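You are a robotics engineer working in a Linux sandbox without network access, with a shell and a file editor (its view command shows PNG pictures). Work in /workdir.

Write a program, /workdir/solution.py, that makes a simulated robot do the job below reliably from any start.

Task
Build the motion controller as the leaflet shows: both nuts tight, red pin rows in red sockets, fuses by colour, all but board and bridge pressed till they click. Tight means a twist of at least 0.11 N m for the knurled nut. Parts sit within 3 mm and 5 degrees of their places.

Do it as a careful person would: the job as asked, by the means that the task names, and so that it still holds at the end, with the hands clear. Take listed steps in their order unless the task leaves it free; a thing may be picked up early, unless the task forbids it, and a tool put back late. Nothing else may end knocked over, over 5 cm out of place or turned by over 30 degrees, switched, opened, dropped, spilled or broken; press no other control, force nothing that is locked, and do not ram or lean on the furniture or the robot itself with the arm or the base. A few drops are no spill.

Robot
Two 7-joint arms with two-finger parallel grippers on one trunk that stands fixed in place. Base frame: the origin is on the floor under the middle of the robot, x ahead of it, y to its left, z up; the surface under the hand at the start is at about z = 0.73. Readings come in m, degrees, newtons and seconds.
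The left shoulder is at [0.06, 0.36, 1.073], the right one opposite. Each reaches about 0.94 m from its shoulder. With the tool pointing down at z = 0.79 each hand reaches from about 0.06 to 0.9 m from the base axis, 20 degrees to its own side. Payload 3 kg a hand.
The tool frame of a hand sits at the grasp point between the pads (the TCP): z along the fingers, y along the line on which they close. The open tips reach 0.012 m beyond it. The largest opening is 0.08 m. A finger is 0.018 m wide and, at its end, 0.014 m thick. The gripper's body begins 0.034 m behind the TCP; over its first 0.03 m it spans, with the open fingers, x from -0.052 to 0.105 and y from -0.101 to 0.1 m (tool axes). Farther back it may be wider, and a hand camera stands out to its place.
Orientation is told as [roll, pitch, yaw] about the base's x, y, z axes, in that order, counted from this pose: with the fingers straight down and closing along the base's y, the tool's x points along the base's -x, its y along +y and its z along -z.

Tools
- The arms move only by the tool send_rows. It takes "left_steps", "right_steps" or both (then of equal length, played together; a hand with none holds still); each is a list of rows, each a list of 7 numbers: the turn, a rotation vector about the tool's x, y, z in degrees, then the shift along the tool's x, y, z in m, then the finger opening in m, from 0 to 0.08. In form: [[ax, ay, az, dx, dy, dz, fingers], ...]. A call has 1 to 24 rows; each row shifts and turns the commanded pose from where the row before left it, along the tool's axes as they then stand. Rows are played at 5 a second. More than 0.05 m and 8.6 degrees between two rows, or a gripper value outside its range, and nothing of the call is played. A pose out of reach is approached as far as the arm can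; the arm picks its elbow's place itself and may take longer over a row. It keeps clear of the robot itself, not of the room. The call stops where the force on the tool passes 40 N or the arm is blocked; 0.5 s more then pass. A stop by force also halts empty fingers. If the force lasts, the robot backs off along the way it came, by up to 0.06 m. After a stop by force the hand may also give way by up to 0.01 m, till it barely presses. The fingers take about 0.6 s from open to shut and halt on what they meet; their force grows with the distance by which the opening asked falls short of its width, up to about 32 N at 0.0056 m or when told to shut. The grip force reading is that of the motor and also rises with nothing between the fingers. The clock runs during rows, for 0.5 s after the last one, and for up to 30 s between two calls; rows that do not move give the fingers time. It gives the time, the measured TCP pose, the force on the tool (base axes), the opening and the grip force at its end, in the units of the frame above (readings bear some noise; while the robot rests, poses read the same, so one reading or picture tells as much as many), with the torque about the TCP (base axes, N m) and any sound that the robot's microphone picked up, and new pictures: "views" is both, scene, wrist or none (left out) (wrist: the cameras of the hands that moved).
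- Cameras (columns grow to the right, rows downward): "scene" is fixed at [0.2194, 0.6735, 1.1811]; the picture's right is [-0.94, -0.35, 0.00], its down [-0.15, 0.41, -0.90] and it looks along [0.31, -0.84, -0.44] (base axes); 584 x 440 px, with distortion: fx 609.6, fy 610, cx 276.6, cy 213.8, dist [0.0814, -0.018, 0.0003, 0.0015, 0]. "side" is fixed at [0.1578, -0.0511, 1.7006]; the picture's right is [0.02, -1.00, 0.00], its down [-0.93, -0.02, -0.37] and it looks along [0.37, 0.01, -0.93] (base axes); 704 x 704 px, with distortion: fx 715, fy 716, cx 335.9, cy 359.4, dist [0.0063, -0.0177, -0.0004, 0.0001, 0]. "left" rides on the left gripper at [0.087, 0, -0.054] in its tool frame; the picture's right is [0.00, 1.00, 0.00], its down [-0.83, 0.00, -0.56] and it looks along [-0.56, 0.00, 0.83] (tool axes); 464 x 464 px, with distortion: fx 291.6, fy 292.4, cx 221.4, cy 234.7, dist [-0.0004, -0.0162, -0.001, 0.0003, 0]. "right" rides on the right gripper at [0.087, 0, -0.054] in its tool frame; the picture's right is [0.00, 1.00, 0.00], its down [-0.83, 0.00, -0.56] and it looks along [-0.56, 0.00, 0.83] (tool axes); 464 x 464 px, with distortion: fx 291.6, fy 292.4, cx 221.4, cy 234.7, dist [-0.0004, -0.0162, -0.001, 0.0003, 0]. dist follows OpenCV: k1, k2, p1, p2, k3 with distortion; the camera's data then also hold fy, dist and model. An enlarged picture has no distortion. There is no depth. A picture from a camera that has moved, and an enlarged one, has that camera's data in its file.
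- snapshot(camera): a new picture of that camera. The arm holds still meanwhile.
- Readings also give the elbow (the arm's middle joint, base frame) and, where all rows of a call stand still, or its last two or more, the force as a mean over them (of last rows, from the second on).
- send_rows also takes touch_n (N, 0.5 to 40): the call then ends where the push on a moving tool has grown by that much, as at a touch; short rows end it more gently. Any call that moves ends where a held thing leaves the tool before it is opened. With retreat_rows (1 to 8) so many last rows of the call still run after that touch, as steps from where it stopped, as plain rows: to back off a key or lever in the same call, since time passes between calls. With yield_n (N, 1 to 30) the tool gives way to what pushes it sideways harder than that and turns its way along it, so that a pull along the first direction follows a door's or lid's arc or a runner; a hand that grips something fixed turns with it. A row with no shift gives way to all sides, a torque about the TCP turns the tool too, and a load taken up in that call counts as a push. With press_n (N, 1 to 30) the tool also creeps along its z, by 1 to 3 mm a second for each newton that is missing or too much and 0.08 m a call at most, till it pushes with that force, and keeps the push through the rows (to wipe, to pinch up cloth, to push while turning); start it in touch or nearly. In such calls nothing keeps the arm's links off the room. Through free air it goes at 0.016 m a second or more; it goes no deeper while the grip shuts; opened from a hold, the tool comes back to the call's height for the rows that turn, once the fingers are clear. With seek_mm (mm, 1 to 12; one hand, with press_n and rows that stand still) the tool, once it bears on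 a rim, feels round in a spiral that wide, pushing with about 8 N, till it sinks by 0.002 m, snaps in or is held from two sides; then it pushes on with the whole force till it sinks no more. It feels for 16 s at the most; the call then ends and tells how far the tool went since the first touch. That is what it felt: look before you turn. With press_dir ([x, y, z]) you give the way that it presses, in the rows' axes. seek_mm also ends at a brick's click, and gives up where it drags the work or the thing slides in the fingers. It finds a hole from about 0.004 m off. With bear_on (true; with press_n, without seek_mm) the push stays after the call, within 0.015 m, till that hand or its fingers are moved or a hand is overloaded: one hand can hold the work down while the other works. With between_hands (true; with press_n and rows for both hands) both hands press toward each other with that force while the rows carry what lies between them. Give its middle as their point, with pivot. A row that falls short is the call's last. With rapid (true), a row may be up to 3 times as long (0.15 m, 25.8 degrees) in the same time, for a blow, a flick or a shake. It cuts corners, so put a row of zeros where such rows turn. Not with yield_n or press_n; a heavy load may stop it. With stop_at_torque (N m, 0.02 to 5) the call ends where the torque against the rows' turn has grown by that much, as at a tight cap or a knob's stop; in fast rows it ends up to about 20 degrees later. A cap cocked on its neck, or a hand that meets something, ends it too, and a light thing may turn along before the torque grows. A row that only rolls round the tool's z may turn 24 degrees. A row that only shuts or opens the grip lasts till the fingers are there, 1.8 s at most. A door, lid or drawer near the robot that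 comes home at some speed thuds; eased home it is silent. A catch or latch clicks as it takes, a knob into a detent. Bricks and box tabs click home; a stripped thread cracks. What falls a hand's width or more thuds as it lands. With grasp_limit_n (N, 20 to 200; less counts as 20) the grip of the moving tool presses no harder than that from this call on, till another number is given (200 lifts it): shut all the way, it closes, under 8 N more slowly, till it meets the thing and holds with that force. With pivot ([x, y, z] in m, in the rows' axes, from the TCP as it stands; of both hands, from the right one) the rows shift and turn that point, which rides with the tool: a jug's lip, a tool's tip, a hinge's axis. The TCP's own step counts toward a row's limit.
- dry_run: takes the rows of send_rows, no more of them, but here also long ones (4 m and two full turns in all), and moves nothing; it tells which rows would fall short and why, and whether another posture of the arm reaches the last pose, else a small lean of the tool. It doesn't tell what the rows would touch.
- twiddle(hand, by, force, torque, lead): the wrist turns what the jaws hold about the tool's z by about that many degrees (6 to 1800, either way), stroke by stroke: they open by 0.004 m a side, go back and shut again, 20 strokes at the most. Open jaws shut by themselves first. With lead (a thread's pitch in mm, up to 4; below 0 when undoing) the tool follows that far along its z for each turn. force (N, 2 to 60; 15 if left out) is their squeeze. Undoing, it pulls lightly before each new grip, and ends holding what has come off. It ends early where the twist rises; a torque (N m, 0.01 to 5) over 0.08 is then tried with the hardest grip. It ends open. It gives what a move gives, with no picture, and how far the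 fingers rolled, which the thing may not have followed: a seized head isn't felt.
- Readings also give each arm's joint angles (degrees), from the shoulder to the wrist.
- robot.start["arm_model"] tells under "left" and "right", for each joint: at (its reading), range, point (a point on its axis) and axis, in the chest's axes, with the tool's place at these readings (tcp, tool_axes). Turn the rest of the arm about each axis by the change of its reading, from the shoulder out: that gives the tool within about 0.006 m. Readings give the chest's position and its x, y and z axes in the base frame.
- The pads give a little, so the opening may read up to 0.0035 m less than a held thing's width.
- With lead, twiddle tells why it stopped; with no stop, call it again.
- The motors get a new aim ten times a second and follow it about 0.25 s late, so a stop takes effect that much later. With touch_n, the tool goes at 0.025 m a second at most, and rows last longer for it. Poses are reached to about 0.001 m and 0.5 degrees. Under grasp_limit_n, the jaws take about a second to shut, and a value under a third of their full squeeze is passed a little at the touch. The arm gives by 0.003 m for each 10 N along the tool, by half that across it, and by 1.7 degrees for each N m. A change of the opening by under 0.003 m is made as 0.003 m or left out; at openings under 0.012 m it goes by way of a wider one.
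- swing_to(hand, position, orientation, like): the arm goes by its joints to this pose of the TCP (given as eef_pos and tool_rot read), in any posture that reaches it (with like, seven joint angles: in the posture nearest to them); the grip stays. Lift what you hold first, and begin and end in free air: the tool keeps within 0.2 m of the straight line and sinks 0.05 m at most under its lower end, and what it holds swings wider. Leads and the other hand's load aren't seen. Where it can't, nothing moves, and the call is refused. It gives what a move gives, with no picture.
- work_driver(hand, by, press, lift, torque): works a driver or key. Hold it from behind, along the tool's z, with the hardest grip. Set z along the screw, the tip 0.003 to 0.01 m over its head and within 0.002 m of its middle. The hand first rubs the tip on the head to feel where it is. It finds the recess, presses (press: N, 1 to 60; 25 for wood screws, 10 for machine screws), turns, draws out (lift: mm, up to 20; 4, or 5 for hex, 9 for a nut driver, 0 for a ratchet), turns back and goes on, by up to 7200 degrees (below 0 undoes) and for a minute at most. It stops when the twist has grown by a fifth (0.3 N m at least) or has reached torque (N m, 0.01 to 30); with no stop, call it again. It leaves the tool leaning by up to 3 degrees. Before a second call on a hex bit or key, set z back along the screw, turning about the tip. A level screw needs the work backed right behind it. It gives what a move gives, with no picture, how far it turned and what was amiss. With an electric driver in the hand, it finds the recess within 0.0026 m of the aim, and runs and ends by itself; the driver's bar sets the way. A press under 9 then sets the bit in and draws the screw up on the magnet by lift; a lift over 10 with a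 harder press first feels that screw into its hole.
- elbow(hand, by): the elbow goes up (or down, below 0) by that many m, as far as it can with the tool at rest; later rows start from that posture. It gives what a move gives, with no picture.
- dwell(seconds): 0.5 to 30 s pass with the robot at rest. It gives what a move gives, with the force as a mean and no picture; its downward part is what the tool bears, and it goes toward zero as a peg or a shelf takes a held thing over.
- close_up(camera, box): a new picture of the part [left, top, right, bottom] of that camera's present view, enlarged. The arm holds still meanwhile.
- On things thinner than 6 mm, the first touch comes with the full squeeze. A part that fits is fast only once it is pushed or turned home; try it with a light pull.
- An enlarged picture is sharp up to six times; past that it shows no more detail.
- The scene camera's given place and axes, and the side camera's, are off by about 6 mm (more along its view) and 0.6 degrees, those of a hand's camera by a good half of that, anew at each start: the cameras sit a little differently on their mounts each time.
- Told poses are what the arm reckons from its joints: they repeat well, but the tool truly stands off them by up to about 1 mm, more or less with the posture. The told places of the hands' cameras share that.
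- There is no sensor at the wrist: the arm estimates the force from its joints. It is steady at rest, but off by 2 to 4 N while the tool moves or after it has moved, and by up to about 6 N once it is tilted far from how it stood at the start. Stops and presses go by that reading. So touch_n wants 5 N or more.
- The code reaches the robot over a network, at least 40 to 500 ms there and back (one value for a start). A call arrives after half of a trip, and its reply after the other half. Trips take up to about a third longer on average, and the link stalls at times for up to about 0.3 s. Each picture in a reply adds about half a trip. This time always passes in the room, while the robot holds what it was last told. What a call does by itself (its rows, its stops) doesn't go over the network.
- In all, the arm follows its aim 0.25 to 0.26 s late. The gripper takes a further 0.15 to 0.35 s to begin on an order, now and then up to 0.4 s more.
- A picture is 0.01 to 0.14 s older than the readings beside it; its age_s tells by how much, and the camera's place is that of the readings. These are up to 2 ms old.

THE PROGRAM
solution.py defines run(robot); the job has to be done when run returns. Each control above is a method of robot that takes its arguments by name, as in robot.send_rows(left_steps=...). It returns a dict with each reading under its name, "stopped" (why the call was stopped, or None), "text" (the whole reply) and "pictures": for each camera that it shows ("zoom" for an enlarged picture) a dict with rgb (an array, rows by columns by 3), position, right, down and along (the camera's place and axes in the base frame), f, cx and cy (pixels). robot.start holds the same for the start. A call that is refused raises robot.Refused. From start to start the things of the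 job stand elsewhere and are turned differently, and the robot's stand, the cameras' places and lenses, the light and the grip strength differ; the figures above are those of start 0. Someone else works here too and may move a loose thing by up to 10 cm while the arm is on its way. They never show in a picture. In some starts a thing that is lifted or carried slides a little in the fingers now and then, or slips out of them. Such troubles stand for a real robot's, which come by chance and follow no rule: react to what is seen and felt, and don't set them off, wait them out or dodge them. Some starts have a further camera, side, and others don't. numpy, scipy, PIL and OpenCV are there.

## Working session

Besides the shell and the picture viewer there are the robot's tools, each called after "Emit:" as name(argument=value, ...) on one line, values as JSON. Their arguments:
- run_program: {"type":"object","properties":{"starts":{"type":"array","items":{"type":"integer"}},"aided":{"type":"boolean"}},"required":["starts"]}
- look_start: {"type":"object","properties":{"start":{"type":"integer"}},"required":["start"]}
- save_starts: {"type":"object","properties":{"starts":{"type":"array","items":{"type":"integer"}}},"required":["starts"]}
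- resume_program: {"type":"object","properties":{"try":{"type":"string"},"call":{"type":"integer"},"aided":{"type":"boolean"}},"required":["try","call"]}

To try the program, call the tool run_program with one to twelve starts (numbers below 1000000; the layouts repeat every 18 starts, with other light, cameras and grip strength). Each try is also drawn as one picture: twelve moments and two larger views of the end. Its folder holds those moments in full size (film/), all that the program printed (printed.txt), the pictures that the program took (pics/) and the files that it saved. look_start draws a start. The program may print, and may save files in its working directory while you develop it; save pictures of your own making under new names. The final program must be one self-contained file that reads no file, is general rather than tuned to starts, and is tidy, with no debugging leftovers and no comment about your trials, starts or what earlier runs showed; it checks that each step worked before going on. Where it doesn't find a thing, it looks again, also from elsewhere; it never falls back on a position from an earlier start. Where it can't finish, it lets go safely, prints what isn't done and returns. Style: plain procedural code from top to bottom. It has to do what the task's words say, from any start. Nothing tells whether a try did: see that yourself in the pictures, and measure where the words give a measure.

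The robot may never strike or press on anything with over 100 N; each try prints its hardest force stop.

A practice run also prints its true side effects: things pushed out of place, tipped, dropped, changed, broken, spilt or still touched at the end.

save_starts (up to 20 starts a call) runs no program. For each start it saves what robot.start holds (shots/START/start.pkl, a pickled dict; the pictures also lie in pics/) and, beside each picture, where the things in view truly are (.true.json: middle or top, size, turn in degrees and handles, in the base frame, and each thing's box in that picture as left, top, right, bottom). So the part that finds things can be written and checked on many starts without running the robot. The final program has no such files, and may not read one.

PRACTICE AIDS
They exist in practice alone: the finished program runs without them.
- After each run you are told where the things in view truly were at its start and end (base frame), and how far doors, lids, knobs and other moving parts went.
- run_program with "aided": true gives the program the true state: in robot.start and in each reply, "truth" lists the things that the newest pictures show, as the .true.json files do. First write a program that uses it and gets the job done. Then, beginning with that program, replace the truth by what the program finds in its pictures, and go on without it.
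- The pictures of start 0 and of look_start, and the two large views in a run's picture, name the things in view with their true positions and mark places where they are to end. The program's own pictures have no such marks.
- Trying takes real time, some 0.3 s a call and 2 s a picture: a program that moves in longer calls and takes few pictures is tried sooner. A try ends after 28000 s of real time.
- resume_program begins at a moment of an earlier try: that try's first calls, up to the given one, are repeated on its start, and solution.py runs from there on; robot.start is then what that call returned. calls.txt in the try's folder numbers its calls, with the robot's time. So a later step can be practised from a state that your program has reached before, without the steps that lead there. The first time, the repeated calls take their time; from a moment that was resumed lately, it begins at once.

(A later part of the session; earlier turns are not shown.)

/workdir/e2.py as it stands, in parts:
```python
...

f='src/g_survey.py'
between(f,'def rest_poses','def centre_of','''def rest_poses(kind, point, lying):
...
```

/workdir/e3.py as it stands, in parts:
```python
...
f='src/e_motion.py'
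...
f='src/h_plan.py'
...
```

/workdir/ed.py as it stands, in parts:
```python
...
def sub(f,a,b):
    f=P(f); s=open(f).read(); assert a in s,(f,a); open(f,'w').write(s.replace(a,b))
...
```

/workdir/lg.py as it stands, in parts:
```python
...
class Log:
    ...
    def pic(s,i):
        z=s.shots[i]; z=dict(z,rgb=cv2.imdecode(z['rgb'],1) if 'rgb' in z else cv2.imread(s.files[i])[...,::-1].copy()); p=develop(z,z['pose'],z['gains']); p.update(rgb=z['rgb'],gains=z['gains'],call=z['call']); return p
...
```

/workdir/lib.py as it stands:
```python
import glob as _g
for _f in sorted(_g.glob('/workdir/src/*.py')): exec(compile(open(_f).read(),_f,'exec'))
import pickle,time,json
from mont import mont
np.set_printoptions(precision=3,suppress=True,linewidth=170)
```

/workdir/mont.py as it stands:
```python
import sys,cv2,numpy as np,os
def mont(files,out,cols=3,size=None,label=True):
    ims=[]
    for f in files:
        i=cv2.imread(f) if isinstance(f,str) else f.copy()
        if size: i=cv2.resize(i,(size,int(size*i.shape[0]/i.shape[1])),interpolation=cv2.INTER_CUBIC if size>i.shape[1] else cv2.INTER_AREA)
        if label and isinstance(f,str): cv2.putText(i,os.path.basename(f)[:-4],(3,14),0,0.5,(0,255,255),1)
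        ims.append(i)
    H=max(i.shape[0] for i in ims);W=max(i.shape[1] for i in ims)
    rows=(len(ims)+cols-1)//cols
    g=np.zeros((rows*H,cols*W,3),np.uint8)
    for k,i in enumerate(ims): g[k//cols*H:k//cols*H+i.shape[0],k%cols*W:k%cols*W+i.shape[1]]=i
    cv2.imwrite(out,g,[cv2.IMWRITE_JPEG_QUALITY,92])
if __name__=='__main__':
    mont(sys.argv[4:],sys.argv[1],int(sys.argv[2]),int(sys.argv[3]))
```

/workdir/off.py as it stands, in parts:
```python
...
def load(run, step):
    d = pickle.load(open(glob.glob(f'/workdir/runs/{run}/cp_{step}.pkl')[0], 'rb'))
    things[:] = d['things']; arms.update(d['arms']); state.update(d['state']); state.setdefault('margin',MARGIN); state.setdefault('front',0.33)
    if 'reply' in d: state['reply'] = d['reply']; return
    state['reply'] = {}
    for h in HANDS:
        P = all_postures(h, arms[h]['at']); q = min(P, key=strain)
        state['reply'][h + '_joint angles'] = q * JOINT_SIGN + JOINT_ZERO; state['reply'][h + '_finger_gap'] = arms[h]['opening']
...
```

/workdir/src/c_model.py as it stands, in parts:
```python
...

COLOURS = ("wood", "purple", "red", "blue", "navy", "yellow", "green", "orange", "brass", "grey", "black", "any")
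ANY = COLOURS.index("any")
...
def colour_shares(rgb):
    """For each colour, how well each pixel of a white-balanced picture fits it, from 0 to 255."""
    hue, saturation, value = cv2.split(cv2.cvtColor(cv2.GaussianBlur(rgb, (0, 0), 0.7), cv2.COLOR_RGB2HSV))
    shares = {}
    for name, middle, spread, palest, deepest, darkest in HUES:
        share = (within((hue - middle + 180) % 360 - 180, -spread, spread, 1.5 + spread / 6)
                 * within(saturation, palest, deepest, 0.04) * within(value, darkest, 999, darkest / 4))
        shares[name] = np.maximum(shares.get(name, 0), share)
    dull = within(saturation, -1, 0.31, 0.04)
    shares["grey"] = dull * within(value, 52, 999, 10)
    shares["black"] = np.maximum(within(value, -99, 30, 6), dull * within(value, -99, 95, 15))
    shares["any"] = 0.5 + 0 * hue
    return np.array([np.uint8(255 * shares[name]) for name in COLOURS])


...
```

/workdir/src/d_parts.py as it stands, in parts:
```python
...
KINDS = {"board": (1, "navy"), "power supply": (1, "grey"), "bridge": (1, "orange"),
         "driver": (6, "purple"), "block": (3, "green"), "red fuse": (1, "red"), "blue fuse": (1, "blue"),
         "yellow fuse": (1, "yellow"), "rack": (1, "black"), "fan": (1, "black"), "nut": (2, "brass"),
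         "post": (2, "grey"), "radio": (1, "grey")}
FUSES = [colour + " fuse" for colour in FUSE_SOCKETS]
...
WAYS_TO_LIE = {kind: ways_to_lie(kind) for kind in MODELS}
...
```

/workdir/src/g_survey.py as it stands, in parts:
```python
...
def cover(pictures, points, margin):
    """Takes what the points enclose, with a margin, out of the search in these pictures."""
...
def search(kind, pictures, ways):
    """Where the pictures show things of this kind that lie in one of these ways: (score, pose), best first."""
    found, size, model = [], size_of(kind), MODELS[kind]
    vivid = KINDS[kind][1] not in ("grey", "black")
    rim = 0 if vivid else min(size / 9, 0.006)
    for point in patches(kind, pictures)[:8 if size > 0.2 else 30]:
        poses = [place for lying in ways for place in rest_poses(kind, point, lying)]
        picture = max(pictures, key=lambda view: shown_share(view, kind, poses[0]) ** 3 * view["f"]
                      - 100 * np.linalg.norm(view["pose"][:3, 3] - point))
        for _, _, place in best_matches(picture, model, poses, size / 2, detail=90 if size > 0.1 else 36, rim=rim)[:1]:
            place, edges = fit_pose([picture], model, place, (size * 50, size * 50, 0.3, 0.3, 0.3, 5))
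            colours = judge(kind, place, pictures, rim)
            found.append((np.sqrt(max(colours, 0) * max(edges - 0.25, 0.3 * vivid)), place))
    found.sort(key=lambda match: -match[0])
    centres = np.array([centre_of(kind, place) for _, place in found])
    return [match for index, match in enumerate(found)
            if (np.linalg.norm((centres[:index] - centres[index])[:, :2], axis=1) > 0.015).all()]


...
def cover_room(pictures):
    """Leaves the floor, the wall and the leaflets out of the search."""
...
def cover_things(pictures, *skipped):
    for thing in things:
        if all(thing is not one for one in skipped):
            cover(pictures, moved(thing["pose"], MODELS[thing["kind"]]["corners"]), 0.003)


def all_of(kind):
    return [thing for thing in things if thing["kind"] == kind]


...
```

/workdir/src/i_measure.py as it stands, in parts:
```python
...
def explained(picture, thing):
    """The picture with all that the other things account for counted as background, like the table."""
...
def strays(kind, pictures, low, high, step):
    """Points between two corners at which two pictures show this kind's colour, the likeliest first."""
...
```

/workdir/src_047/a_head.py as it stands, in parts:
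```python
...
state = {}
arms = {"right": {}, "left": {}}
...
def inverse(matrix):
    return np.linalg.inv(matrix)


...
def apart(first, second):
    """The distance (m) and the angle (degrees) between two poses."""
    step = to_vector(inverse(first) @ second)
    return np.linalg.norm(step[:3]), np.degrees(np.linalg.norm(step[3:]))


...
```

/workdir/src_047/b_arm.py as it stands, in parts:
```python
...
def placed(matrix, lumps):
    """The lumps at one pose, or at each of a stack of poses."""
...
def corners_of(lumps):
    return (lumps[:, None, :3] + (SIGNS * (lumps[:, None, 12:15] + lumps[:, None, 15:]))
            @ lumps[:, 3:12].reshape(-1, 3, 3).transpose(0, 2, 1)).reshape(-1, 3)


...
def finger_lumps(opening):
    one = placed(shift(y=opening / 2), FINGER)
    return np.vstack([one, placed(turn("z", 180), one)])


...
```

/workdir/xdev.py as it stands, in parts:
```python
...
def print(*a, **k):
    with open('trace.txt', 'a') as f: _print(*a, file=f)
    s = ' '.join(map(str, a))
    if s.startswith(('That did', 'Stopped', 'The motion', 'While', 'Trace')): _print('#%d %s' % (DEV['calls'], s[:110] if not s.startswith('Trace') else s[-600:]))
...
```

```bash
cd /workdir && ls runs/049_start20 | head -50 && cat n4.py && cat f7.py && cat off.py && cat lg.py && cat mk.sh && grep -n "radio\|did not" runs/049_start20/trace.txt | cut -c1-220 | head -70
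```

```text
calls.txt
cp_-1.pkl
cp_-2.pkl
cp_0.pkl
cp_1.pkl
cp_10.pkl
cp_11.pkl
cp_12.pkl
cp_13.pkl
cp_14.pkl
cp_15.pkl
cp_2.pkl
cp_3.pkl
cp_4.pkl
cp_5.pkl
cp_6.pkl
cp_7.pkl
cp_8.pkl
cp_9.pkl
cp_r1061.pkl
cp_r1149.pkl
cp_r1237.pkl
cp_r1328.pkl
cp_r1416.pkl
cp_r1508.pkl
cp_r563.pkl
cp_r783.pkl
cp_r878.pkl
cp_r969.pkl
cp_stop.pkl
film
film.png
log.pkl
pics
printed.txt
solution.py
trace.txt
from off import *
# every kind, every way to lie, on the open table: how many moves till there is a plan
load('044_start3','r184'); state['tried']=[]; state['margin']=MARGIN
if 'nut' not in sys.argv: things[:]=[t for t in things if not (t['kind']=='nut' and t['pose'][2,3]>0.76)]
kinds=sys.argv[1:]
for kind in [k.replace('_',' ') for k in kinds]:
    th=[t for t in things if t['kind']==kind and not t['seated']][0]; keep=th['pose']
    end=ways_to_seat(th,seat_of(last_step(kind))); later=foreseen(th); sp=free_spots(th)[0]
    for lying in WAYS_TO_LIE[kind]+['asis']:
        t=time.time()
        th['pose']=keep if isinstance(lying,str) else shift(*sp[:2])@turn('z',70)@resting(kind,(0,0),lying); out=['%.2f'%th['pose'][2,2]]
        for n in range(4):
            p=best_plan(kind,th['pose'],end,surroundings(th))
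            if p: out.append('pass' if 'meeting' in p else 'direct'); break
            picks=ways_to_lift(kind,th['pose'],surroundings(th)); p=picks and moving_plan(th,picks,end,later)
            if not p: out.append('STUCK %d'%len(picks)); break
            rel=np.degrees(np.arccos(np.clip(p['release'][2,:3]@p['spot'][2,:3],-1,1)))
            out.append('-> %.2f (tilt %.0f fall %.1f cost %.1f)'%(p['spot'][2,2],rel,(centre_of(kind,p['release'])-centre_of(kind,p['spot']))[2]*1e3,p['cost'])); th['pose']=p['spot']
        print(kind,' '.join(out),'%.0fs'%(time.time()-t),flush=True)
    th['pose']=keep
from lg import *
ims=[]
for a in sys.argv[1:]:
    run,cs=a.split(':'); L=Log(run); ims+=[L.show(abs(int(c)),int(c)>0) for c in cs.split(',')]
mont(ims,'v/a.jpg',min(3,len(ims)) if len(ims)!=4 else 2,340)
from lib import *
import sys
np.set_printoptions(precision=3, suppress=True, linewidth=170)
def load(run, step):
    d = pickle.load(open(glob.glob(f'/workdir/runs/{run}/cp_{step}.pkl')[0], 'rb'))
    things[:] = d['things']; arms.update(d['arms']); state.update(d['state']); state.setdefault('margin',MARGIN); state.setdefault('front',0.33)
    if 'reply' in d: state['reply'] = d['reply']; return
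    state['reply'] = {}
    for h in HANDS:
        P = all_postures(h, arms[h]['at']); q = min(P, key=strain)
        state['reply'][h + '_joint angles'] = q * JOINT_SIGN + JOINT_ZERO; state['reply'][h + '_finger_gap'] = arms[h]['opening']
import glob
from lib import *
import sys
class Log:
    def __init__(s,run):
        f=glob.glob(f'/workdir/runs/{run}/log.pkl'); assert len(f)==1,f
        d=pickle.load(open(f[0],'rb')); s.shots,s.fits=d['shots'],d['fits']; s.dir=f[0][:-7]
        s.files=sorted(glob.glob(s.dir+'pics/*_zoom.png'),key=lambda g:int(g.split('/')[-1].split('_')[0]))
        s.files=s.files[-len(s.shots):]
    def pic(s,i):
        z=s.shots[i]; z=dict(z,rgb=cv2.imdecode(z['rgb'],1) if 'rgb' in z else cv2.imread(s.files[i])[...,::-1].copy()); p=develop(z,z['pose'],z['gains']); p.update(rgb=z['rgb'],gains=z['gains'],call=z['call']); return p
    def id(s,call): return [i for i,z in enumerate(s.shots) if z['call']<=call][-1]
    def others(s,f): return [(MODELS[k] if isinstance(k,str) else finger_pair(k),p) for k,p in f['others']]
    def best(s,call):
        F=[f for f in s.fits if f['call']==call]; return max(F,key=lambda f:f['out'][1]) if F else None
    def show(s,call,draw=True,size=464):
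        p=s.pic(s.id(call)); call=p['call']; im=bgr(p); im=cv2.resize(im,(size,size),interpolation=cv2.INTER_CUBIC)
        f=s.best(call) or s.best(call+1)
        if f and draw: overlay(im,p,f.get('model') or MODELS[f['kind']],f['out'][0],s.others(f))
        cv2.putText(im,f"#{call} "+(f"{f['kind']} {f['out'][1]:.2f}" if f else ''),(4,14),0,0.5,(255,255,255)); return im
import glob
def bgr(p): return np.ascontiguousarray(np.clip((p['rgb']*p['gains'])[...,::-1],0,255).astype(np.uint8))
def overlay(im,p,model,place,others=(),col=(0,255,0)):
    e=visible_edges(p,model,place,list(others),5); k=len(im)/p['size']
    for u in project(p,moved(place,e['points'])): cv2.circle(im,tuple(np.int32(((u+.5)*k-.5)*16)),10,col,-1,cv2.LINE_AA,4)
    return im
if __name__=='__main__':
    L=Log(sys.argv[1]); ims=[L.show(abs(int(c)),int(c)>0) for c in sys.argv[2:]]
    mont(ims,'v/a.jpg',min(3,len(ims)) if len(ims)!=4 else 2,464)
#!/bin/bash
# mk.sh [RUN_startS CHECKPOINT [LAST [FIRST]]]: dev build
cd /workdir
if [ -n "$1" ] && [ "$1" != "-" ]; then
  d=runs/$1; echo "RESUME = ('/workdir/$d/cp_$2.pkl', ${4:-$2}); LAST = ${3:-99}" > xcfg.py
  grep "CHECKPOINT $2 " $d/trace.txt
else echo "RESUME = None; LAST = ${3:-99}" > xcfg.py; fi
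python3 build.py xdev.py xcfg.py xrun.py
442:That did not work: the left arm was stopped on its way: stopped (left hand): the held thing left the tool; the commanded pose is now the measured one.
639:#773 t=1472 cpu=223 relocate radio at [0.5094, -0.482, 0.736] up 1.00
640:#773 t=1472 cpu=225 pick radio at [0.5094, -0.482, 0.736] up 1.00 right cost 1.4 w 23.4
646:#783 TROUBLE in pick: the radio has left the hand
647:#783 TROUBLE in relocate: the radio has left the hand
648:That did not work: the radio has left the hand.
650:#784 t=1490 cpu=226 find_again radio at [0.5104, -0.4818, 0.736] up 1.00
651:#795 t=1500 cpu=230 measure_anew radio at [0.5104, -0.4818, 0.736] up 1.00
670:#828 t=1543 cpu=268 measure_anew radio at [0.5104, -0.4818, 0.736] up 1.00
695:#833 t=1582 cpu=283 measure_anew radio at [0.5104, -0.4818, 0.736] up 1.00
711:#867 t=1639 cpu=311 measure_anew radio at [0.5104, -0.4818, 0.736] up 1.00
737:#872 t=1674 cpu=326 measure_anew radio at [0.5104, -0.4818, 0.736] up 1.00
753:#878 TROUBLE in find_again: the radio can't be found
754:That did not work: the radio can't be found.
756:#878 t=1700 cpu=331 find_again radio at [0.5104, -0.4818, 0.736] up 1.00
757:#887 t=1715 cpu=337 measure_anew radio at [0.5104, -0.4818, 0.736] up 1.00
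776:#920 t=1761 cpu=370 measure_anew radio at [0.5104, -0.4818, 0.736] up 1.00
802:#925 t=1796 cpu=385 measure_anew radio at [0.5104, -0.4818, 0.736] up 1.00
818:#958 t=1851 cpu=416 measure_anew radio at [0.5104, -0.4818, 0.736] up 1.00
843:#963 t=1888 cpu=430 measure_anew radio at [0.5104, -0.4818, 0.736] up 1.00
869:#969 TROUBLE in find_again: the radio can't be found
870:That did not work: the radio can't be found.
872:#969 t=1918 cpu=445 find_again radio at [0.5104, -0.4818, 0.736] up 1.00
873:#979 t=1946 cpu=449 measure_anew radio at [0.5104, -0.4818, 0.736] up 1.00
892:#1012 t=1988 cpu=488 measure_anew radio at [0.5104, -0.4818, 0.736] up 1.00
918:#1017 t=2028 cpu=503 measure_anew radio at [0.5104, -0.4818, 0.736] up 1.00
934:#1050 t=2086 cpu=535 measure_anew radio at [0.5104, -0.4818, 0.736] up 1.00
959:#1055 t=2123 cpu=549 measure_anew radio at [0.5104, -0.4818, 0.736] up 1.00
975:#1061 TROUBLE in find_again: the radio can't be found
976:That did not work: the radio can't be found.
978:#1061 t=2154 cpu=554 find_again radio at [0.5104, -0.4818, 0.736] up 1.00
979:#1071 t=2171 cpu=557 measure_anew radio at [0.5104, -0.4818, 0.736] up 1.00
998:#1104 t=2213 cpu=594 measure_anew radio at [0.5104, -0.4818, 0.736] up 1.00
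1023:#1109 t=2251 cpu=610 measure_anew radio at [0.5104, -0.4818, 0.736] up 1.00
1048:#1138 t=2310 cpu=655 measure_anew radio at [0.5104, -0.4818, 0.736] up 1.00
1074:#1143 t=2348 cpu=670 measure_anew radio at [0.5104, -0.4818, 0.736] up 1.00
1090:#1149 TROUBLE in find_again: the radio can't be found
1091:That did not work: the radio can't be found.
1093:#1149 t=2379 cpu=675 find_again radio at [0.5104, -0.4818, 0.736] up 1.00
1094:#1159 t=2396 cpu=681 measure_anew radio at [0.5104, -0.4818, 0.736] up 1.00
1113:#1192 t=2442 cpu=718 measure_anew radio at [0.5104, -0.4818, 0.736] up 1.00
1139:#1197 t=2482 cpu=733 measure_anew radio at [0.5104, -0.4818, 0.736] up 1.00
1165:#1226 t=2539 cpu=776 measure_anew radio at [0.5104, -0.4818, 0.736] up 1.00
1190:#1231 t=2574 cpu=791 measure_anew radio at [0.5104, -0.4818, 0.736] up 1.00
1206:#1237 TROUBLE in find_again: the radio can't be found
1207:That did not work: the radio can't be found.
1209:#1237 t=2602 cpu=796 find_again radio at [0.5104, -0.4818, 0.736] up 1.00
1210:#1246 t=2616 cpu=801 measure_anew radio at [0.5104, -0.4818, 0.736] up 1.00
1229:#1279 t=2662 cpu=834 measure_anew radio at [0.5104, -0.4818, 0.736] up 1.00
1254:#1284 t=2696 cpu=850 measure_anew radio at [0.5104, -0.4818, 0.736] up 1.00
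1270:#1317 t=2754 cpu=880 measure_anew radio at [0.5104, -0.4818, 0.736] up 1.00
1296:#1322 t=2790 cpu=895 measure_anew radio at [0.5104, -0.4818, 0.736] up 1.00
1312:#1328 TROUBLE in find_again: the radio can't be found
1313:That did not work: the radio can't be found.
1315:#1328 t=2820 cpu=900 find_again radio at [0.5104, -0.4818, 0.736] up 1.00
1316:#1338 t=2838 cpu=904 measure_anew radio at [0.5104, -0.4818, 0.736] up 1.00
1335:#1371 t=2880 cpu=942 measure_anew radio at [0.5104, -0.4818, 0.736] up 1.00
1361:#1376 t=2918 cpu=958 measure_anew radio at [0.5104, -0.4818, 0.736] up 1.00
1386:#1405 t=2977 cpu=1004 measure_anew radio at [0.5104, -0.4818, 0.736] up 1.00
1412:#1410 t=3015 cpu=1020 measure_anew radio at [0.5104, -0.4818, 0.736] up 1.00
1428:#1416 TROUBLE in find_again: the radio can't be found
1429:That did not work: the radio can't be found.
1431:#1416 t=3047 cpu=1025 find_again radio at [0.5104, -0.4818, 0.736] up 1.00
1432:#1426 t=3065 cpu=1029 measure_anew radio at [0.5104, -0.4818, 0.736] up 1.00
1451:#1459 t=3109 cpu=1070 measure_anew radio at [0.5104, -0.4818, 0.736] up 1.00
1477:#1464 t=3149 cpu=1085 measure_anew radio at [0.5104, -0.4818, 0.736] up 1.00
1493:#1497 t=3206 cpu=1108 measure_anew radio at [0.5104, -0.4818, 0.736] up 1.00
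1519:#1502 t=3234 cpu=1123 measure_anew radio at [0.5104, -0.4818, 0.736] up 1.00
1535:#1508 TROUBLE in find_again: the radio can't be found
1536:That did not work: the radio can't be found.
```

```bash
cd /workdir && grep -n "radio\|did not" runs/049_start20/trace.txt | cut -c1-220 | sed -n 70,140p; ls runs/049_start20/pics | wc -l; df -h /workdir | tail -1; cat xdev.py; cat xrun.py
```

```text
1536:That did not work: the radio can't be found.
1538:#1508 t=3263 cpu=1128 find_again radio at [0.5104, -0.4818, 0.736] up 1.00
1539:#1518 t=3280 cpu=1131 measure_anew radio at [0.5104, -0.4818, 0.736] up 1.00
1558:#1551 t=3324 cpu=1168 measure_anew radio at [0.5104, -0.4818, 0.736] up 1.00
1574:#1556 t=3360 cpu=1173 relocate radio at [0.5598, -0.4052, 0.7406] up -1.00
1575:#1556 t=3360 cpu=1196 pick radio at [0.5598, -0.4052, 0.7406] up -1.00 right cost 1.5 w 23.4
1586:#1573 t=3417 cpu=1197 measure_anew radio at [0.3956, 0.0616, 0.7376] up 0.00
1612:#1578 t=3425 cpu=1215 relocate radio at [0.3977, 0.0606, 0.7382] up -0.12
1613:#1578 t=3425 cpu=1226 pick radio at [0.3977, 0.0606, 0.7382] up -0.12 right cost 0.8 w 23.4
1624:#1596 t=3483 cpu=1227 measure_anew radio at [0.394, 0.06, 0.736] up 1.00
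1650:#1601 t=3491 cpu=1244 relocate radio at [0.3867, 0.0507, 0.7382] up -0.12
1651:#1601 t=3491 cpu=1254 pick radio at [0.3867, 0.0507, 0.7382] up -0.12 right cost 0.8 w 23.4
1662:#1619 t=3550 cpu=1256 measure_anew radio at [0.394, 0.06, 0.736] up 1.00
1688:#1624 t=3558 cpu=1273 relocate radio at [0.3924, 0.0569, 0.7382] up -0.12
1689:#1624 t=3558 cpu=1283 pick radio at [0.3924, 0.0569, 0.7382] up -0.12 left cost 2.1 w 23.4
1700:#1642 t=3614 cpu=1284 measure_anew radio at [0.474, 0.06, 0.736] up 1.00
1726:#1648 t=3622 cpu=1302 relocate radio at [0.4722, 0.0573, 0.7382] up -0.12
1727:#1648 t=3622 cpu=1312 pick radio at [0.4722, 0.0573, 0.7382] up -0.12 left cost 1.5 w 23.4
1737:#1665 t=3677 cpu=1314 measure_anew radio at [0.474, 0.06, 0.736] up 1.00
1762:#1671 t=3685 cpu=1332 relocate radio at [0.4656, 0.0511, 0.7382] up -0.12
1763:#1671 t=3685 cpu=1342 pick radio at [0.4656, 0.0511, 0.7382] up -0.12 right cost 1.0 w 23.4
1774:#1687 t=3741 cpu=1343 measure_anew radio at [0.394, 0.06, 0.736] up 1.00
1800:#1692 t=3750 cpu=1360 relocate radio at [0.3952, 0.0588, 0.7382] up -0.13
1801:#1692 t=3750 cpu=1371 pick radio at [0.3952, 0.0588, 0.7382] up -0.13 right cost 1.0 w 23.4
1812:#1709 t=3805 cpu=1372 measure_anew radio at [0.394, 0.06, 0.736] up 1.00
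1838:#1714 t=3814 cpu=1389 relocate radio at [0.3944, 0.0581, 0.7382] up -0.12
1839:#1714 t=3814 cpu=1400 pick radio at [0.3944, 0.0581, 0.7382] up -0.12 left cost 1.3 w 23.4
1850:#1732 t=3871 cpu=1401 measure_anew radio at [0.474, 0.06, 0.736] up 1.00
1875:That did not work: the radio could not be taken.
1876:#1738 t=3880 cpu=1419 relocate radio at [0.4736, 0.0591, 0.7382] up -0.12
1877:#1738 t=3880 cpu=1431 pick radio at [0.4736, 0.0591, 0.7382] up -0.12 right cost 1.0 w 23.4
1888:#1754 t=3936 cpu=1433 measure_anew radio at [0.354, 0.04, 0.736] up 1.00
1904:#1760 t=3945 cpu=1438 relocate radio at [0.3547, 0.041, 0.7382] up -0.13
1905:#1760 t=3945 cpu=1450 pick radio at [0.3547, 0.041, 0.7382] up -0.13 right cost 0.9 w 23.4
1916:#1778 t=3992 cpu=1452 measure_anew radio at [0.394, 0.06, 0.736] up 1.00
1942:#1783 t=4000 cpu=1468 relocate radio at [0.3849, 0.0503, 0.7382] up -0.12
1943:#1783 t=4000 cpu=1482 pick radio at [0.3849, 0.0503, 0.7382] up -0.12 left cost 1.3 w 23.4
1954:#1800 t=4057 cpu=1484 measure_anew radio at [0.474, 0.06, 0.736] up 1.00
1980:#1806 t=4065 cpu=1502 relocate radio at [0.4732, 0.0588, 0.7382] up -0.12
1981:#1806 t=4065 cpu=1514 pick radio at [0.4732, 0.0588, 0.7382] up -0.12 left cost 1.2 w 23.4
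1992:#1822 t=4119 cpu=1515 measure_anew radio at [0.474, 0.06, 0.736] up 1.00
2018:#1828 t=4127 cpu=1532 relocate radio at [0.4749, 0.059, 0.7382] up -0.12
2019:#1828 t=4127 cpu=1545 pick radio at [0.4749, 0.059, 0.7382] up -0.12 right cost 4.3 w 23.4
2030:#1845 t=4187 cpu=1546 measure_anew radio at [0.394, 0.06, 0.736] up 1.00
2056:#1850 t=4195 cpu=1563 relocate radio at [0.3855, 0.0506, 0.7382] up -0.12
2057:#1850 t=4195 cpu=1577 pick radio at [0.3855, 0.0506, 0.7382] up -0.12 right cost 1.4 w 23.4
2068:#1867 t=4254 cpu=1578 measure_anew radio at [0.394, 0.06, 0.736] up 1.00
2084:#1872 t=4262 cpu=1583 relocate radio at [0.3941, 0.0581, 0.7382] up -0.12
2085:#1872 t=4262 cpu=1596 pick radio at [0.3941, 0.0581, 0.7382] up -0.12 left cost 5.6 w 23.4
2096:#1890 t=4310 cpu=1597 measure_anew radio at [0.474, 0.06, 0.736] up 1.00
2122:#1896 t=4318 cpu=1615 relocate radio at [0.4659, 0.0514, 0.7382] up -0.12
2123:#1896 t=4318 cpu=1628 pick radio at [0.4659, 0.0514, 0.7382] up -0.12 left cost 1.2 w 23.4
2134:#1912 t=4373 cpu=1630 measure_anew radio at [0.474, 0.06, 0.736] up 1.00
2150:That did not work: the radio could not be taken.
2151:#1918 t=4381 cpu=1635 relocate radio at [0.4743, 0.0603, 0.7382] up -0.12
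2152:#1918 t=4381 cpu=1647 pick radio at [0.4743, 0.0603, 0.7382] up -0.12 left cost 4.5 w 23.4
2163:#1935 t=4425 cpu=1649 measure_anew radio at [0.474, 0.06, 0.736] up 1.00
2189:#1941 t=4433 cpu=1666 relocate radio at [0.4658, 0.0515, 0.7382] up -0.12
2190:#1941 t=4433 cpu=1679 pick radio at [0.4658, 0.0515, 0.7382] up -0.12 right cost 4.0 w 23.4
2201:#1957 t=4489 cpu=1680 measure_anew radio at [0.394, 0.06, 0.736] up 1.00
2227:#1962 t=4497 cpu=1697 relocate radio at [0.3954, 0.0588, 0.7382] up -0.12
2228:#1962 t=4497 cpu=1709 pick radio at [0.3954, 0.0588, 0.7382] up -0.12 right cost 4.0 w 23.4
2239:#1980 t=4555 cpu=1710 measure_anew radio at [0.394, 0.06, 0.736] up 1.00
2265:#1985 t=4564 cpu=1726 relocate radio at [0.3861, 0.0498, 0.7382] up -0.12
2266:#1985 t=4564 cpu=1738 pick radio at [0.3861, 0.0498, 0.7382] up -0.12 right cost 4.0 w 23.4
2277:#2003 t=4622 cpu=1739 measure_anew radio at [0.394, 0.06, 0.736] up 1.00
2301:#2008 t=4631 cpu=1754 relocate radio at [0.3926, 0.0539, 0.7382] up -0.12
2302:#2008 t=4631 cpu=1764 pick radio at [0.3926, 0.0539, 0.7382] up -0.12 left cost 8.4 w 23.4
2313:#2026 t=4684 cpu=1766 measure_anew radio at [0.474, 0.06, 0.736] up 1.00
2339:#2032 t=4692 cpu=1782 relocate radio at [0.4658, 0.0518, 0.7382] up -0.12
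2340:#2032 t=4692 cpu=1794 pick radio at [0.4658, 0.0518, 0.7382] up -0.12 left cost 4.2 w 23.4
1732
/dev/vda        252G  2.9G   79G   4% /
import pickle, time, os, sys
np.set_printoptions(precision=2, suppress=True, linewidth=170)
_print = print
def print(*a, **k):
    with open('trace.txt', 'a') as f: _print(*a, file=f)
    s = ' '.join(map(str, a))
    if s.startswith(('That did', 'Stopped', 'The motion', 'While', 'Trace')): _print('#%d %s' % (DEV['calls'], s[:110] if not s.startswith('Trace') else s[-600:]))
DEV = dict(calls=0, say=False, shots=[], fits=[], draw=True)
class Proxy:
    def __init__(s, robot): s._r = robot; s.Refused = robot.Refused; s.start = robot.start
    def __getattr__(s, name):
        f = getattr(s._r, name)
        def call(**k):
            r = f(**k); DEV['calls'] += 1
            if name == 'close_up':
                z = dict(r['pictures']['zoom']); del z['rgb']
                DEV['shots'].append(dict(z, hand=k['camera'], call=DEV['calls']))
            else:
                if r.get('stopped'): print('  #%d %s STOPPED: %s' % (DEV['calls'], name, r['stopped'].split(';')[0]))
                extra = {a[:40]: str(b)[:90] for a, b in r.items() if not a.startswith(('left_', 'right_', 'chest', 'time_s', 'text', 'pictures', 'stop', 'right joints', 'left joints', 'stops so'))}
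                if extra: print('  #%d' % DEV['calls'], extra)
                if DEV['say']:
                    print('  #%d %s' % (DEV['calls'], name), ' | '.join(l for l in r['text'].splitlines() if not l.startswith(('left_', 'right_', 'chest', 'time_s'))))
            return r
        return call
_take = take_picture
def take_picture(hand, box):
    p = _take(hand, box); p['id'] = len(DEV['shots']) - 1; DEV['shots'][-1].update(pose=p['pose'], gains=arms[hand]['gains']); return p
_fit = fit_pose
def kind_of(model): return next((k for k, m in MODELS.items() if m is model), None)
def fit_pose(pictures, model, place, slack, others=(), axes=None, windows=(6, 4, 2.5, 1.5)):
    out = _fit(pictures, model, place, slack, others, axes, windows)
    if DEV.get('log') and kind_of(model):
        DEV['fits'].append(dict(model=model if kind_of(model) == 'controller' else None, ids=[p['id'] for p in pictures], kind=kind_of(model), start=place, slack=slack, axes=axes, out=out, call=DEV['calls'],
                                others=[(kind_of(m) or -2 * m['high'][0, 1], p) for m, p in others]))
    return out
def _wrap(name, show):
    f = globals()[name]
    def g(*a, **k):
        pre = show(a, k, None, None); out = f(*a, **k); show(a, k, out, pre); return out
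    globals()[name] = g
def delta(a, b):
    v = to_vector(inverse(a) @ b); return np.r_[v[:3] / MM, np.degrees(v[3:])].round(1)
_wrap('identify', lambda a, k, out, pre: a[1]['pose'] if out is None else print('  #%d %s %s %s %.2f' % (DEV['calls'], sys._getframe(2).f_code.co_name, a[2], delta(pre, out[0]), out[1])))
def checkpoint(name):
    keep = {k: v for k, v in state.items() if k not in ('robot', 'reply')}
    pickle.dump(dict(things=things, arms=arms, state=keep, calls=DEV['calls'], reply={k: v for k, v in state['reply'].items() if k != 'pictures'}), open(f'cp_{name}.pkl', 'wb')); finish()
    print('CHECKPOINT', name, 'call', DEV['calls'], 'time', state['reply']['time_s'])
def restore(robot, path):
    cv2.setNumThreads(1); d = pickle.load(open(path, 'rb')); things[:] = d['things']; arms.update(d['arms']); state.update(d['state'], robot=Proxy(robot), reply=robot.start); DEV.update(calls=d['calls'], log=True); state.setdefault('front', 0.33)
def finish():
    pickle.dump(dict(shots=DEV['shots'], fits=DEV['fits']), open('log.pkl', 'wb'))
_sf = set_fingers
def set_fingers(hand, opening):
    g = _sf(hand, opening)
    if opening == 0: print('  #%d shut gap %.1f grip %.1f' % (DEV['calls'], g / MM, reading(hand, 'grasp_force')))
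    return g
import traceback
def _trace(name, show):
    f = globals()[name]
    def g(*a, **k):
        print('#%d t=%.0f cpu=%.0f %s %s' % (DEV['calls'], state['reply']['time_s'], time.process_time(), name, show(*a)), flush=True)
        try: return f(*a, **k)
        except Trouble as t:
            print('#%d TROUBLE in %s: %s' % (DEV['calls'], name, t), flush=True); raise
    globals()[name] = g
def _where(t): return '%s at %s up %.2f' % (t['kind'], t['pose'][:3, 3].round(4).tolist(), t['pose'][2, 2])
_trace('pick', lambda t, w: _where(t) + ' %s cost %.1f w %.1f' % (w['hand'], w['cost'], w['grip']['width'] / MM))
_trace('put_down', lambda p: str(p['spot'][:3, 3].round(3).tolist()))
_trace('pass_over', lambda g, *a: g)
_trace('relocate', lambda t, *a: _where(t))
_trace('rake', lambda t, p: _where(t))
_trace('find_again', lambda t: _where(t))
_trace('measure_anew', lambda t, g: _where(t))
_trace('look_across', lambda h: h)
_trace('find_controller', lambda: '')
_trace('enter', lambda s, w: '%d %s %s' % (s, STEPS[s][0], w['hand']))
_trace('press_on_top', lambda h, t: t['kind'])
_trace('tighten', lambda *a: '')
_height_over = height_over
def height_over(hand, tool):
    h = _height_over(hand, tool); print('  #%d height %.1f off %s F %s gap %.1f' % (DEV['calls'], h / MM, ((arms[hand]['at'] - tool)[:2, 3] / MM).round(1), reading(hand, 'force').round(1), reading(hand, 'finger_gap') / MM)); return h
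_tight = is_tight
def is_tight(*a):
    at = arms[a[0]]['at']; t = _tight(*a); print('  #%d tight %s' % (DEV['calls'], t), delta(at, arms[a[0]]['at'])); return t
_sj = swing_joints
def swing_joints(hand, place, angles, splits=2):
    if splits == 1: print('  #%d SPLIT' % DEV['calls'], hand, posture(hand).round(0).tolist(), angles.round(0).tolist(), posture(OTHER[hand]).round(0).tolist())
    return _sj(hand, place, angles, splits)
_co = close_on
def close_on(hand, *a):
    _co(hand, *a); print('  #%d closed gap %.1f grip %.1f' % (DEV['calls'], reading(hand, 'finger_gap') / MM, reading(hand, 'grasp_force')))
_height_seen = height_seen
def height_seen(*a):
    h = _height_seen(*a); print('  height seen', None if h is None else round(h / MM, 2)); return h

_recover = recover
def recover():
    if any(a['thing'] for a in arms.values()) or any(t['lost'] for t in things): checkpoint('r%d' % DEV['calls'])
    return _recover()
_trace('lay_down', lambda h: h)

def run(robot):
    first = -3
    if RESUME:
        restore(robot, RESUME[0]); first = RESUME[1]
    else:
        begin(Proxy(robot))
    DEV['log'] = True
    try:
        for step in range(first, min(LAST, len(STEPS))):
            if step < 0: persist((survey, find_controller, make_room)[step + 3])
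            else: persist(carry_out, step)
            if step == -3: DEV['fits'].clear()
            checkpoint(str(step + 1))
        print("The motion controller is built.", state['undone'] or '')
    except Trouble as trouble:
        print(f"Stopped: {trouble}."); checkpoint('stop')
    except Exception:
        print(traceback.format_exc()); checkpoint('stop'); return
    finish()
    clear_hands()
```

```bash
cd /workdir && export OMP_NUM_THREADS=1 && python3 - <<'E'
from lib import *
for k in ('radio','driver','block','nut','red fuse','fan','post'):
    print(k,[np.round(w[2,:3],2).tolist() for w in WAYS_TO_LIE[k]])
E
python3 f7.py 049_start20:1578,1601,-790,-793,-1570,-1620
```

```text
radio [[0.0, 0.0, 1.0], [1.0, 0.0, 0.04], [-1.0, 0.0, 0.04], [0.0, 1.0, 0.0], [-0.0, -1.0, 0.0], [0.83, 0.0, -0.55], [-0.83, 0.0, -0.55], [-0.0, 0.0, -1.0]]
driver [[0.0, 0.0, 1.0], [0.0, 0.98, -0.22], [-0.0, -0.98, -0.22], [0.97, 0.0, -0.23], [-0.97, 0.0, -0.23], [-0.0, 0.0, -1.0]]
block [[0.0, 0.0, 1.0], [1.0, 0.0, 0.0], [-0.0, -1.0, 0.0], [0.0, 1.0, 0.0], [-1.0, 0.0, 0.0], [-0.0, 0.0, -1.0]]
nut [[0.0, 0.0, 1.0], [-0.39, -0.76, 0.53], [-0.71, 0.71, 0.0], [-0.0, 0.0, -1.0]]
red fuse [[-0.0, -1.0, 0.04], [1.0, 0.0, 0.03], [-0.0, 0.0, -1.0]]
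fan [[0.0, 0.0, 1.0], [1.0, 0.0, 0.0], [-0.0, 0.0, -1.0]]
post [[0.0, 0.0, 1.0], [0.89, 0.45, 0.0], [-0.0, 0.0, -1.0]]
```

View /workdir/v/a.jpg

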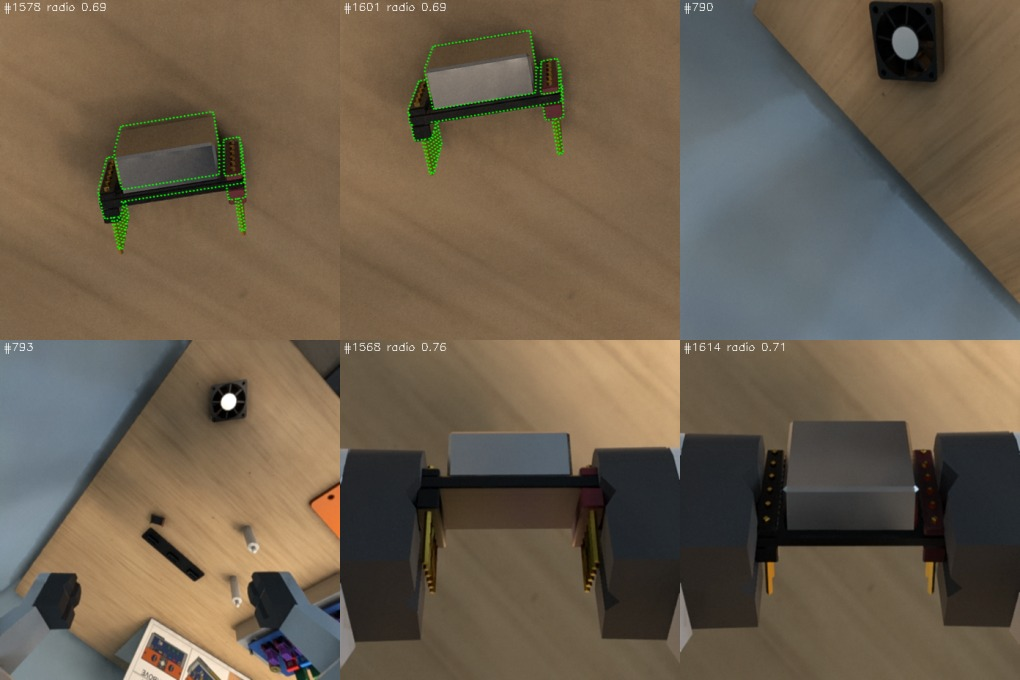

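```bash
cd /workdir && export OMP_NUM_THREADS=1 && cp -r src src_049 && cat ed.py && python3 - <<'E'
from ed import *
sub('c_model','''COLOURS = ("wood", "purple", "red", "blue", "navy", "yellow", "green", "orange", "brass", "grey", "black", "any")''',
'''COLOURS = ("wood", "purple", "red", "blue", "navy", "yellow", "green", "orange", "brass", "grey", "black", "dull",
           "any")''')
sub('c_model','''    shares["any"] = 0.5 + 0 * hue
''','''    shares["dull"] = np.maximum(shares["grey"], shares["black"])
    shares["any"] = 0.5 + 0 * hue
''')
sub('d_parts','"radio": (1, "grey")}','"radio": (1, "dull")}')
sub('g_survey','not in ("grey", "black")','not in ("grey", "black", "dull")')
E
cat > n8.py <<'E'
# offline: survey search for the radio by grey and by dull
from off import *
from lg import Log
import os
for run in sys.argv[1:]:
    if not os.path.isdir(f'runs/{run}/pics'): print(run,'no pics'); continue
    load(run,'-2'); L=Log(run); calls=pickle.load(open(f'runs/{run}/cp_-2.pkl','rb'))['calls']
    ids=[i for i,z in enumerate(L.shots) if z['call']<=calls]
    P=[]
    for i in ids:
        p=L.pic(i)
        if p['f']>600: continue
        tool=p['pose']@inverse(arms[L.shots[i]['hand']]['mount'])
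        for l in np.split(placed(tool,finger_lumps(0.08)),2): cover([p],corners_of(l),0.002)
        if p['f']<330: p['open'][int(0.96*p['size']):]=0
        P.append(p)
    th=all_of('radio')[0]; cover_room(P); cover_things(P,th); out=[]
    for col in ('grey','dull'):
        KINDS['radio']=(1,col); r=search('radio',P,[np.eye(4)])
        out.append('%s: '%col+' '.join('%.2f(%.0fmm,%.0f)'%(s,apart(p,th['pose'])[0]*1e3,apart(p,th['pose'])[1]) for s,p in r[:3]))
    print(run,len(P),' | '.join(out),flush=True)
E
ls -d runs/04[6-9]_* | tr '\n' ' '; python3 n8.py $(ls runs | grep -E '^04[789]_')
```

```text
import re,os
def P(f): return f if os.path.exists(f) else f'/workdir/src/{f}.py'
def sub(f,a,b):
    f=P(f); s=open(f).read(); assert a in s,(f,a); open(f,'w').write(s.replace(a,b))
def between(f,a,b,new):
    f=P(f); s=open(f).read(); i=s.index(a); j=s.index(b,i+1) if b else len(s); open(f,'w').write(s[:i]+new+s[j:])
runs/046_start6 runs/047_start25 runs/047_start26 runs/047_start28 runs/047_start29 runs/048_start31 runs/048_start32 runs/048_start33 runs/048_start34 runs/049_start20 runs/049_start30 runs/049_start35 runs/049_start52 047_start25 no pics
047_start26 no pics
047_start28 no pics
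047_start29 no pics
048_start31 20 grey: 0.38(0mm,0) 0.00(427mm,56) 0.00(724mm,146) | dull: 0.37(0mm,0) 0.00(427mm,56) 0.00(724mm,146)
048_start32 20 grey: 0.54(0mm,0) 0.00(250mm,48) 0.00(446mm,48) | dull: 0.54(0mm,0) 0.00(446mm,48) 0.00(298mm,43)
048_start33 20 grey: 0.55(0mm,0) 0.00(430mm,105) 0.00(693mm,75) | dull: 0.55(0mm,0) 0.00(430mm,105) 0.00(363mm,165)
048_start34 20 grey: 0.47(0mm,0) 0.18(841mm,48) 0.00(122mm,57) | dull: 0.47(0mm,0) 0.18(841mm,48) 0.00(122mm,57)
049_start20 20 grey: 0.48(0mm,0) 0.00(661mm,151) 0.00(558mm,137) | dull: 0.47(0mm,0) 0.00(661mm,151) 0.00(558mm,137)
049_start30 20 grey: 0.54(0mm,0) 0.28(1038mm,148) 0.00(188mm,153) | dull: 0.62(0mm,0) 0.28(1038mm,148) 0.00(181mm,32)
049_start35 20 grey: 0.34(0mm,0) 0.00(412mm,164) 0.00(845mm,104) | dull: 0.43(1mm,0) 0.11(282mm,104) 0.00(845mm,104)
049_start52 20 grey: 0.54(0mm,0) 0.00(511mm,154) 0.00(408mm,169) | dull: 0.54(0mm,0) 0.00(408mm,169) 0.00(365mm,147)
```

```bash
cd /workdir && export OMP_NUM_THREADS=1 && cat > n9.py <<'E'
# offline: guesses of find_again from logged overview pictures: RUN cp first last kind
from off import *
from lg import Log
run,cp,a,b,kind=sys.argv[1:6]; kind=kind.replace('_',' ')
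load(run,cp); L=Log(run); P=[]
for i,z in enumerate(L.shots):
    if int(a)<=z['call']<=int(b):
        p=L.pic(i)
        if p['f']>600: continue
        tool=p['pose']@inverse(arms[z['hand']]['mount'])
        for l in np.split(placed(tool,finger_lumps(0.08)),2): cover([p],corners_of(l),0.002)
        if p['f']<330: p['open'][int(0.96*p['size']):]=0
        P.append(p)
th=[t for t in things if t['kind']==kind and (t['lost'] or any(t is x['thing'] for x in arms.values()))][0]; th['lost']=True
for x in arms.values(): x['thing']=None
print(len(P),[(p['call'],int(p['f'])) for p in P])
cover_room(P)
print('strays',[x.round(3).tolist() for x in strays(kind,[explained(p,th) for p in P[::3]],(state["front"] - 0.05, -0.6, state["table"]), (0.95, 0.4, state["table"] + 0.12), 0.004)[:5]])
cover_things(P,th)
print('search',[(round(s,2),p[:3,3].round(3).tolist(),round(p[2,2],2)) for s,p in search(kind,P,WAYS_TO_LIE[kind])[:5]])
E
python3 n9.py 049_start20 r783 784 795 radio; python3 n9.py 049_start20 r783 803 828 radio;  python3 n9.py 049_start20 r783 838 867 radio
```

```text
6 [(789, 282), (790, 491), (791, 488), (793, 282), (794, 491), (795, 488)]
strays [[0.558, -0.408, 0.738]]
search [(np.float64(0.25), [0.559, -0.405, 0.741], np.float64(-1.0)), (np.float64(0.0), [0.28, -0.52, 0.738], np.float64(-0.0)), (np.float64(0.0), [0.455, -0.535, 0.742], np.float64(-0.55)), (np.float64(0.0), [0.285, -0.429, 0.736], np.float64(1.0))]
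19 [(803, 394), (805, 282), (806, 491), (807, 488), (809, 282), (810, 491), (811, 488), (813, 282), (814, 491), (815, 488), (817, 282), (818, 491), (819, 488), (822, 282), (823, 491), (824, 488), (826, 282), (827, 491), (828, 488)]
strays [[0.714, 0.0, 0.738], [0.526, -0.1, 0.738], [0.522, -0.056, 0.778], [0.534, -0.064, 0.802], [0.478, -0.04, 0.774]]
search [(np.float64(0.34), [0.559, -0.405, 0.741], np.float64(-1.0)), (np.float64(0.0), [0.739, 0.003, 0.742], np.float64(0.04)), (np.float64(0.0), [0.727, -0.046, 0.742], np.float64(0.04)), (np.float64(0.0), [0.533, -0.139, 0.736], np.float64(1.0)), (np.float64(0.0), [0.751, -0.035, 0.742], np.float64(-0.55))]
18 [(844, 282), (845, 491), (846, 488), (848, 282), (849, 491), (850, 488), (852, 282), (853, 491), (854, 488), (856, 282), (857, 491), (858, 488), (861, 282), (862, 491), (863, 488), (865, 282), (866, 491), (867, 488)]
strays [[0.29, -0.224, 0.794], [0.29, -0.204, 0.794], [0.286, -0.14, 0.778], [0.282, 0.048, 0.758], [0.71, 0.024, 0.742]]
search [(np.float64(0.42), [0.559, -0.405, 0.741], np.float64(-1.0)), (np.float64(0.0), [0.738, -0.001, 0.742], np.float64(0.04)), (np.float64(0.0), [0.746, 0.051, 0.742], np.float64(-0.55)), (np.float64(0.0), [0.828, 0.637, 0.742], np.float64(0.04)), (np.float64(0.0), [0.834, -0.256, 0.742], np.float64(-0.55))]
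```

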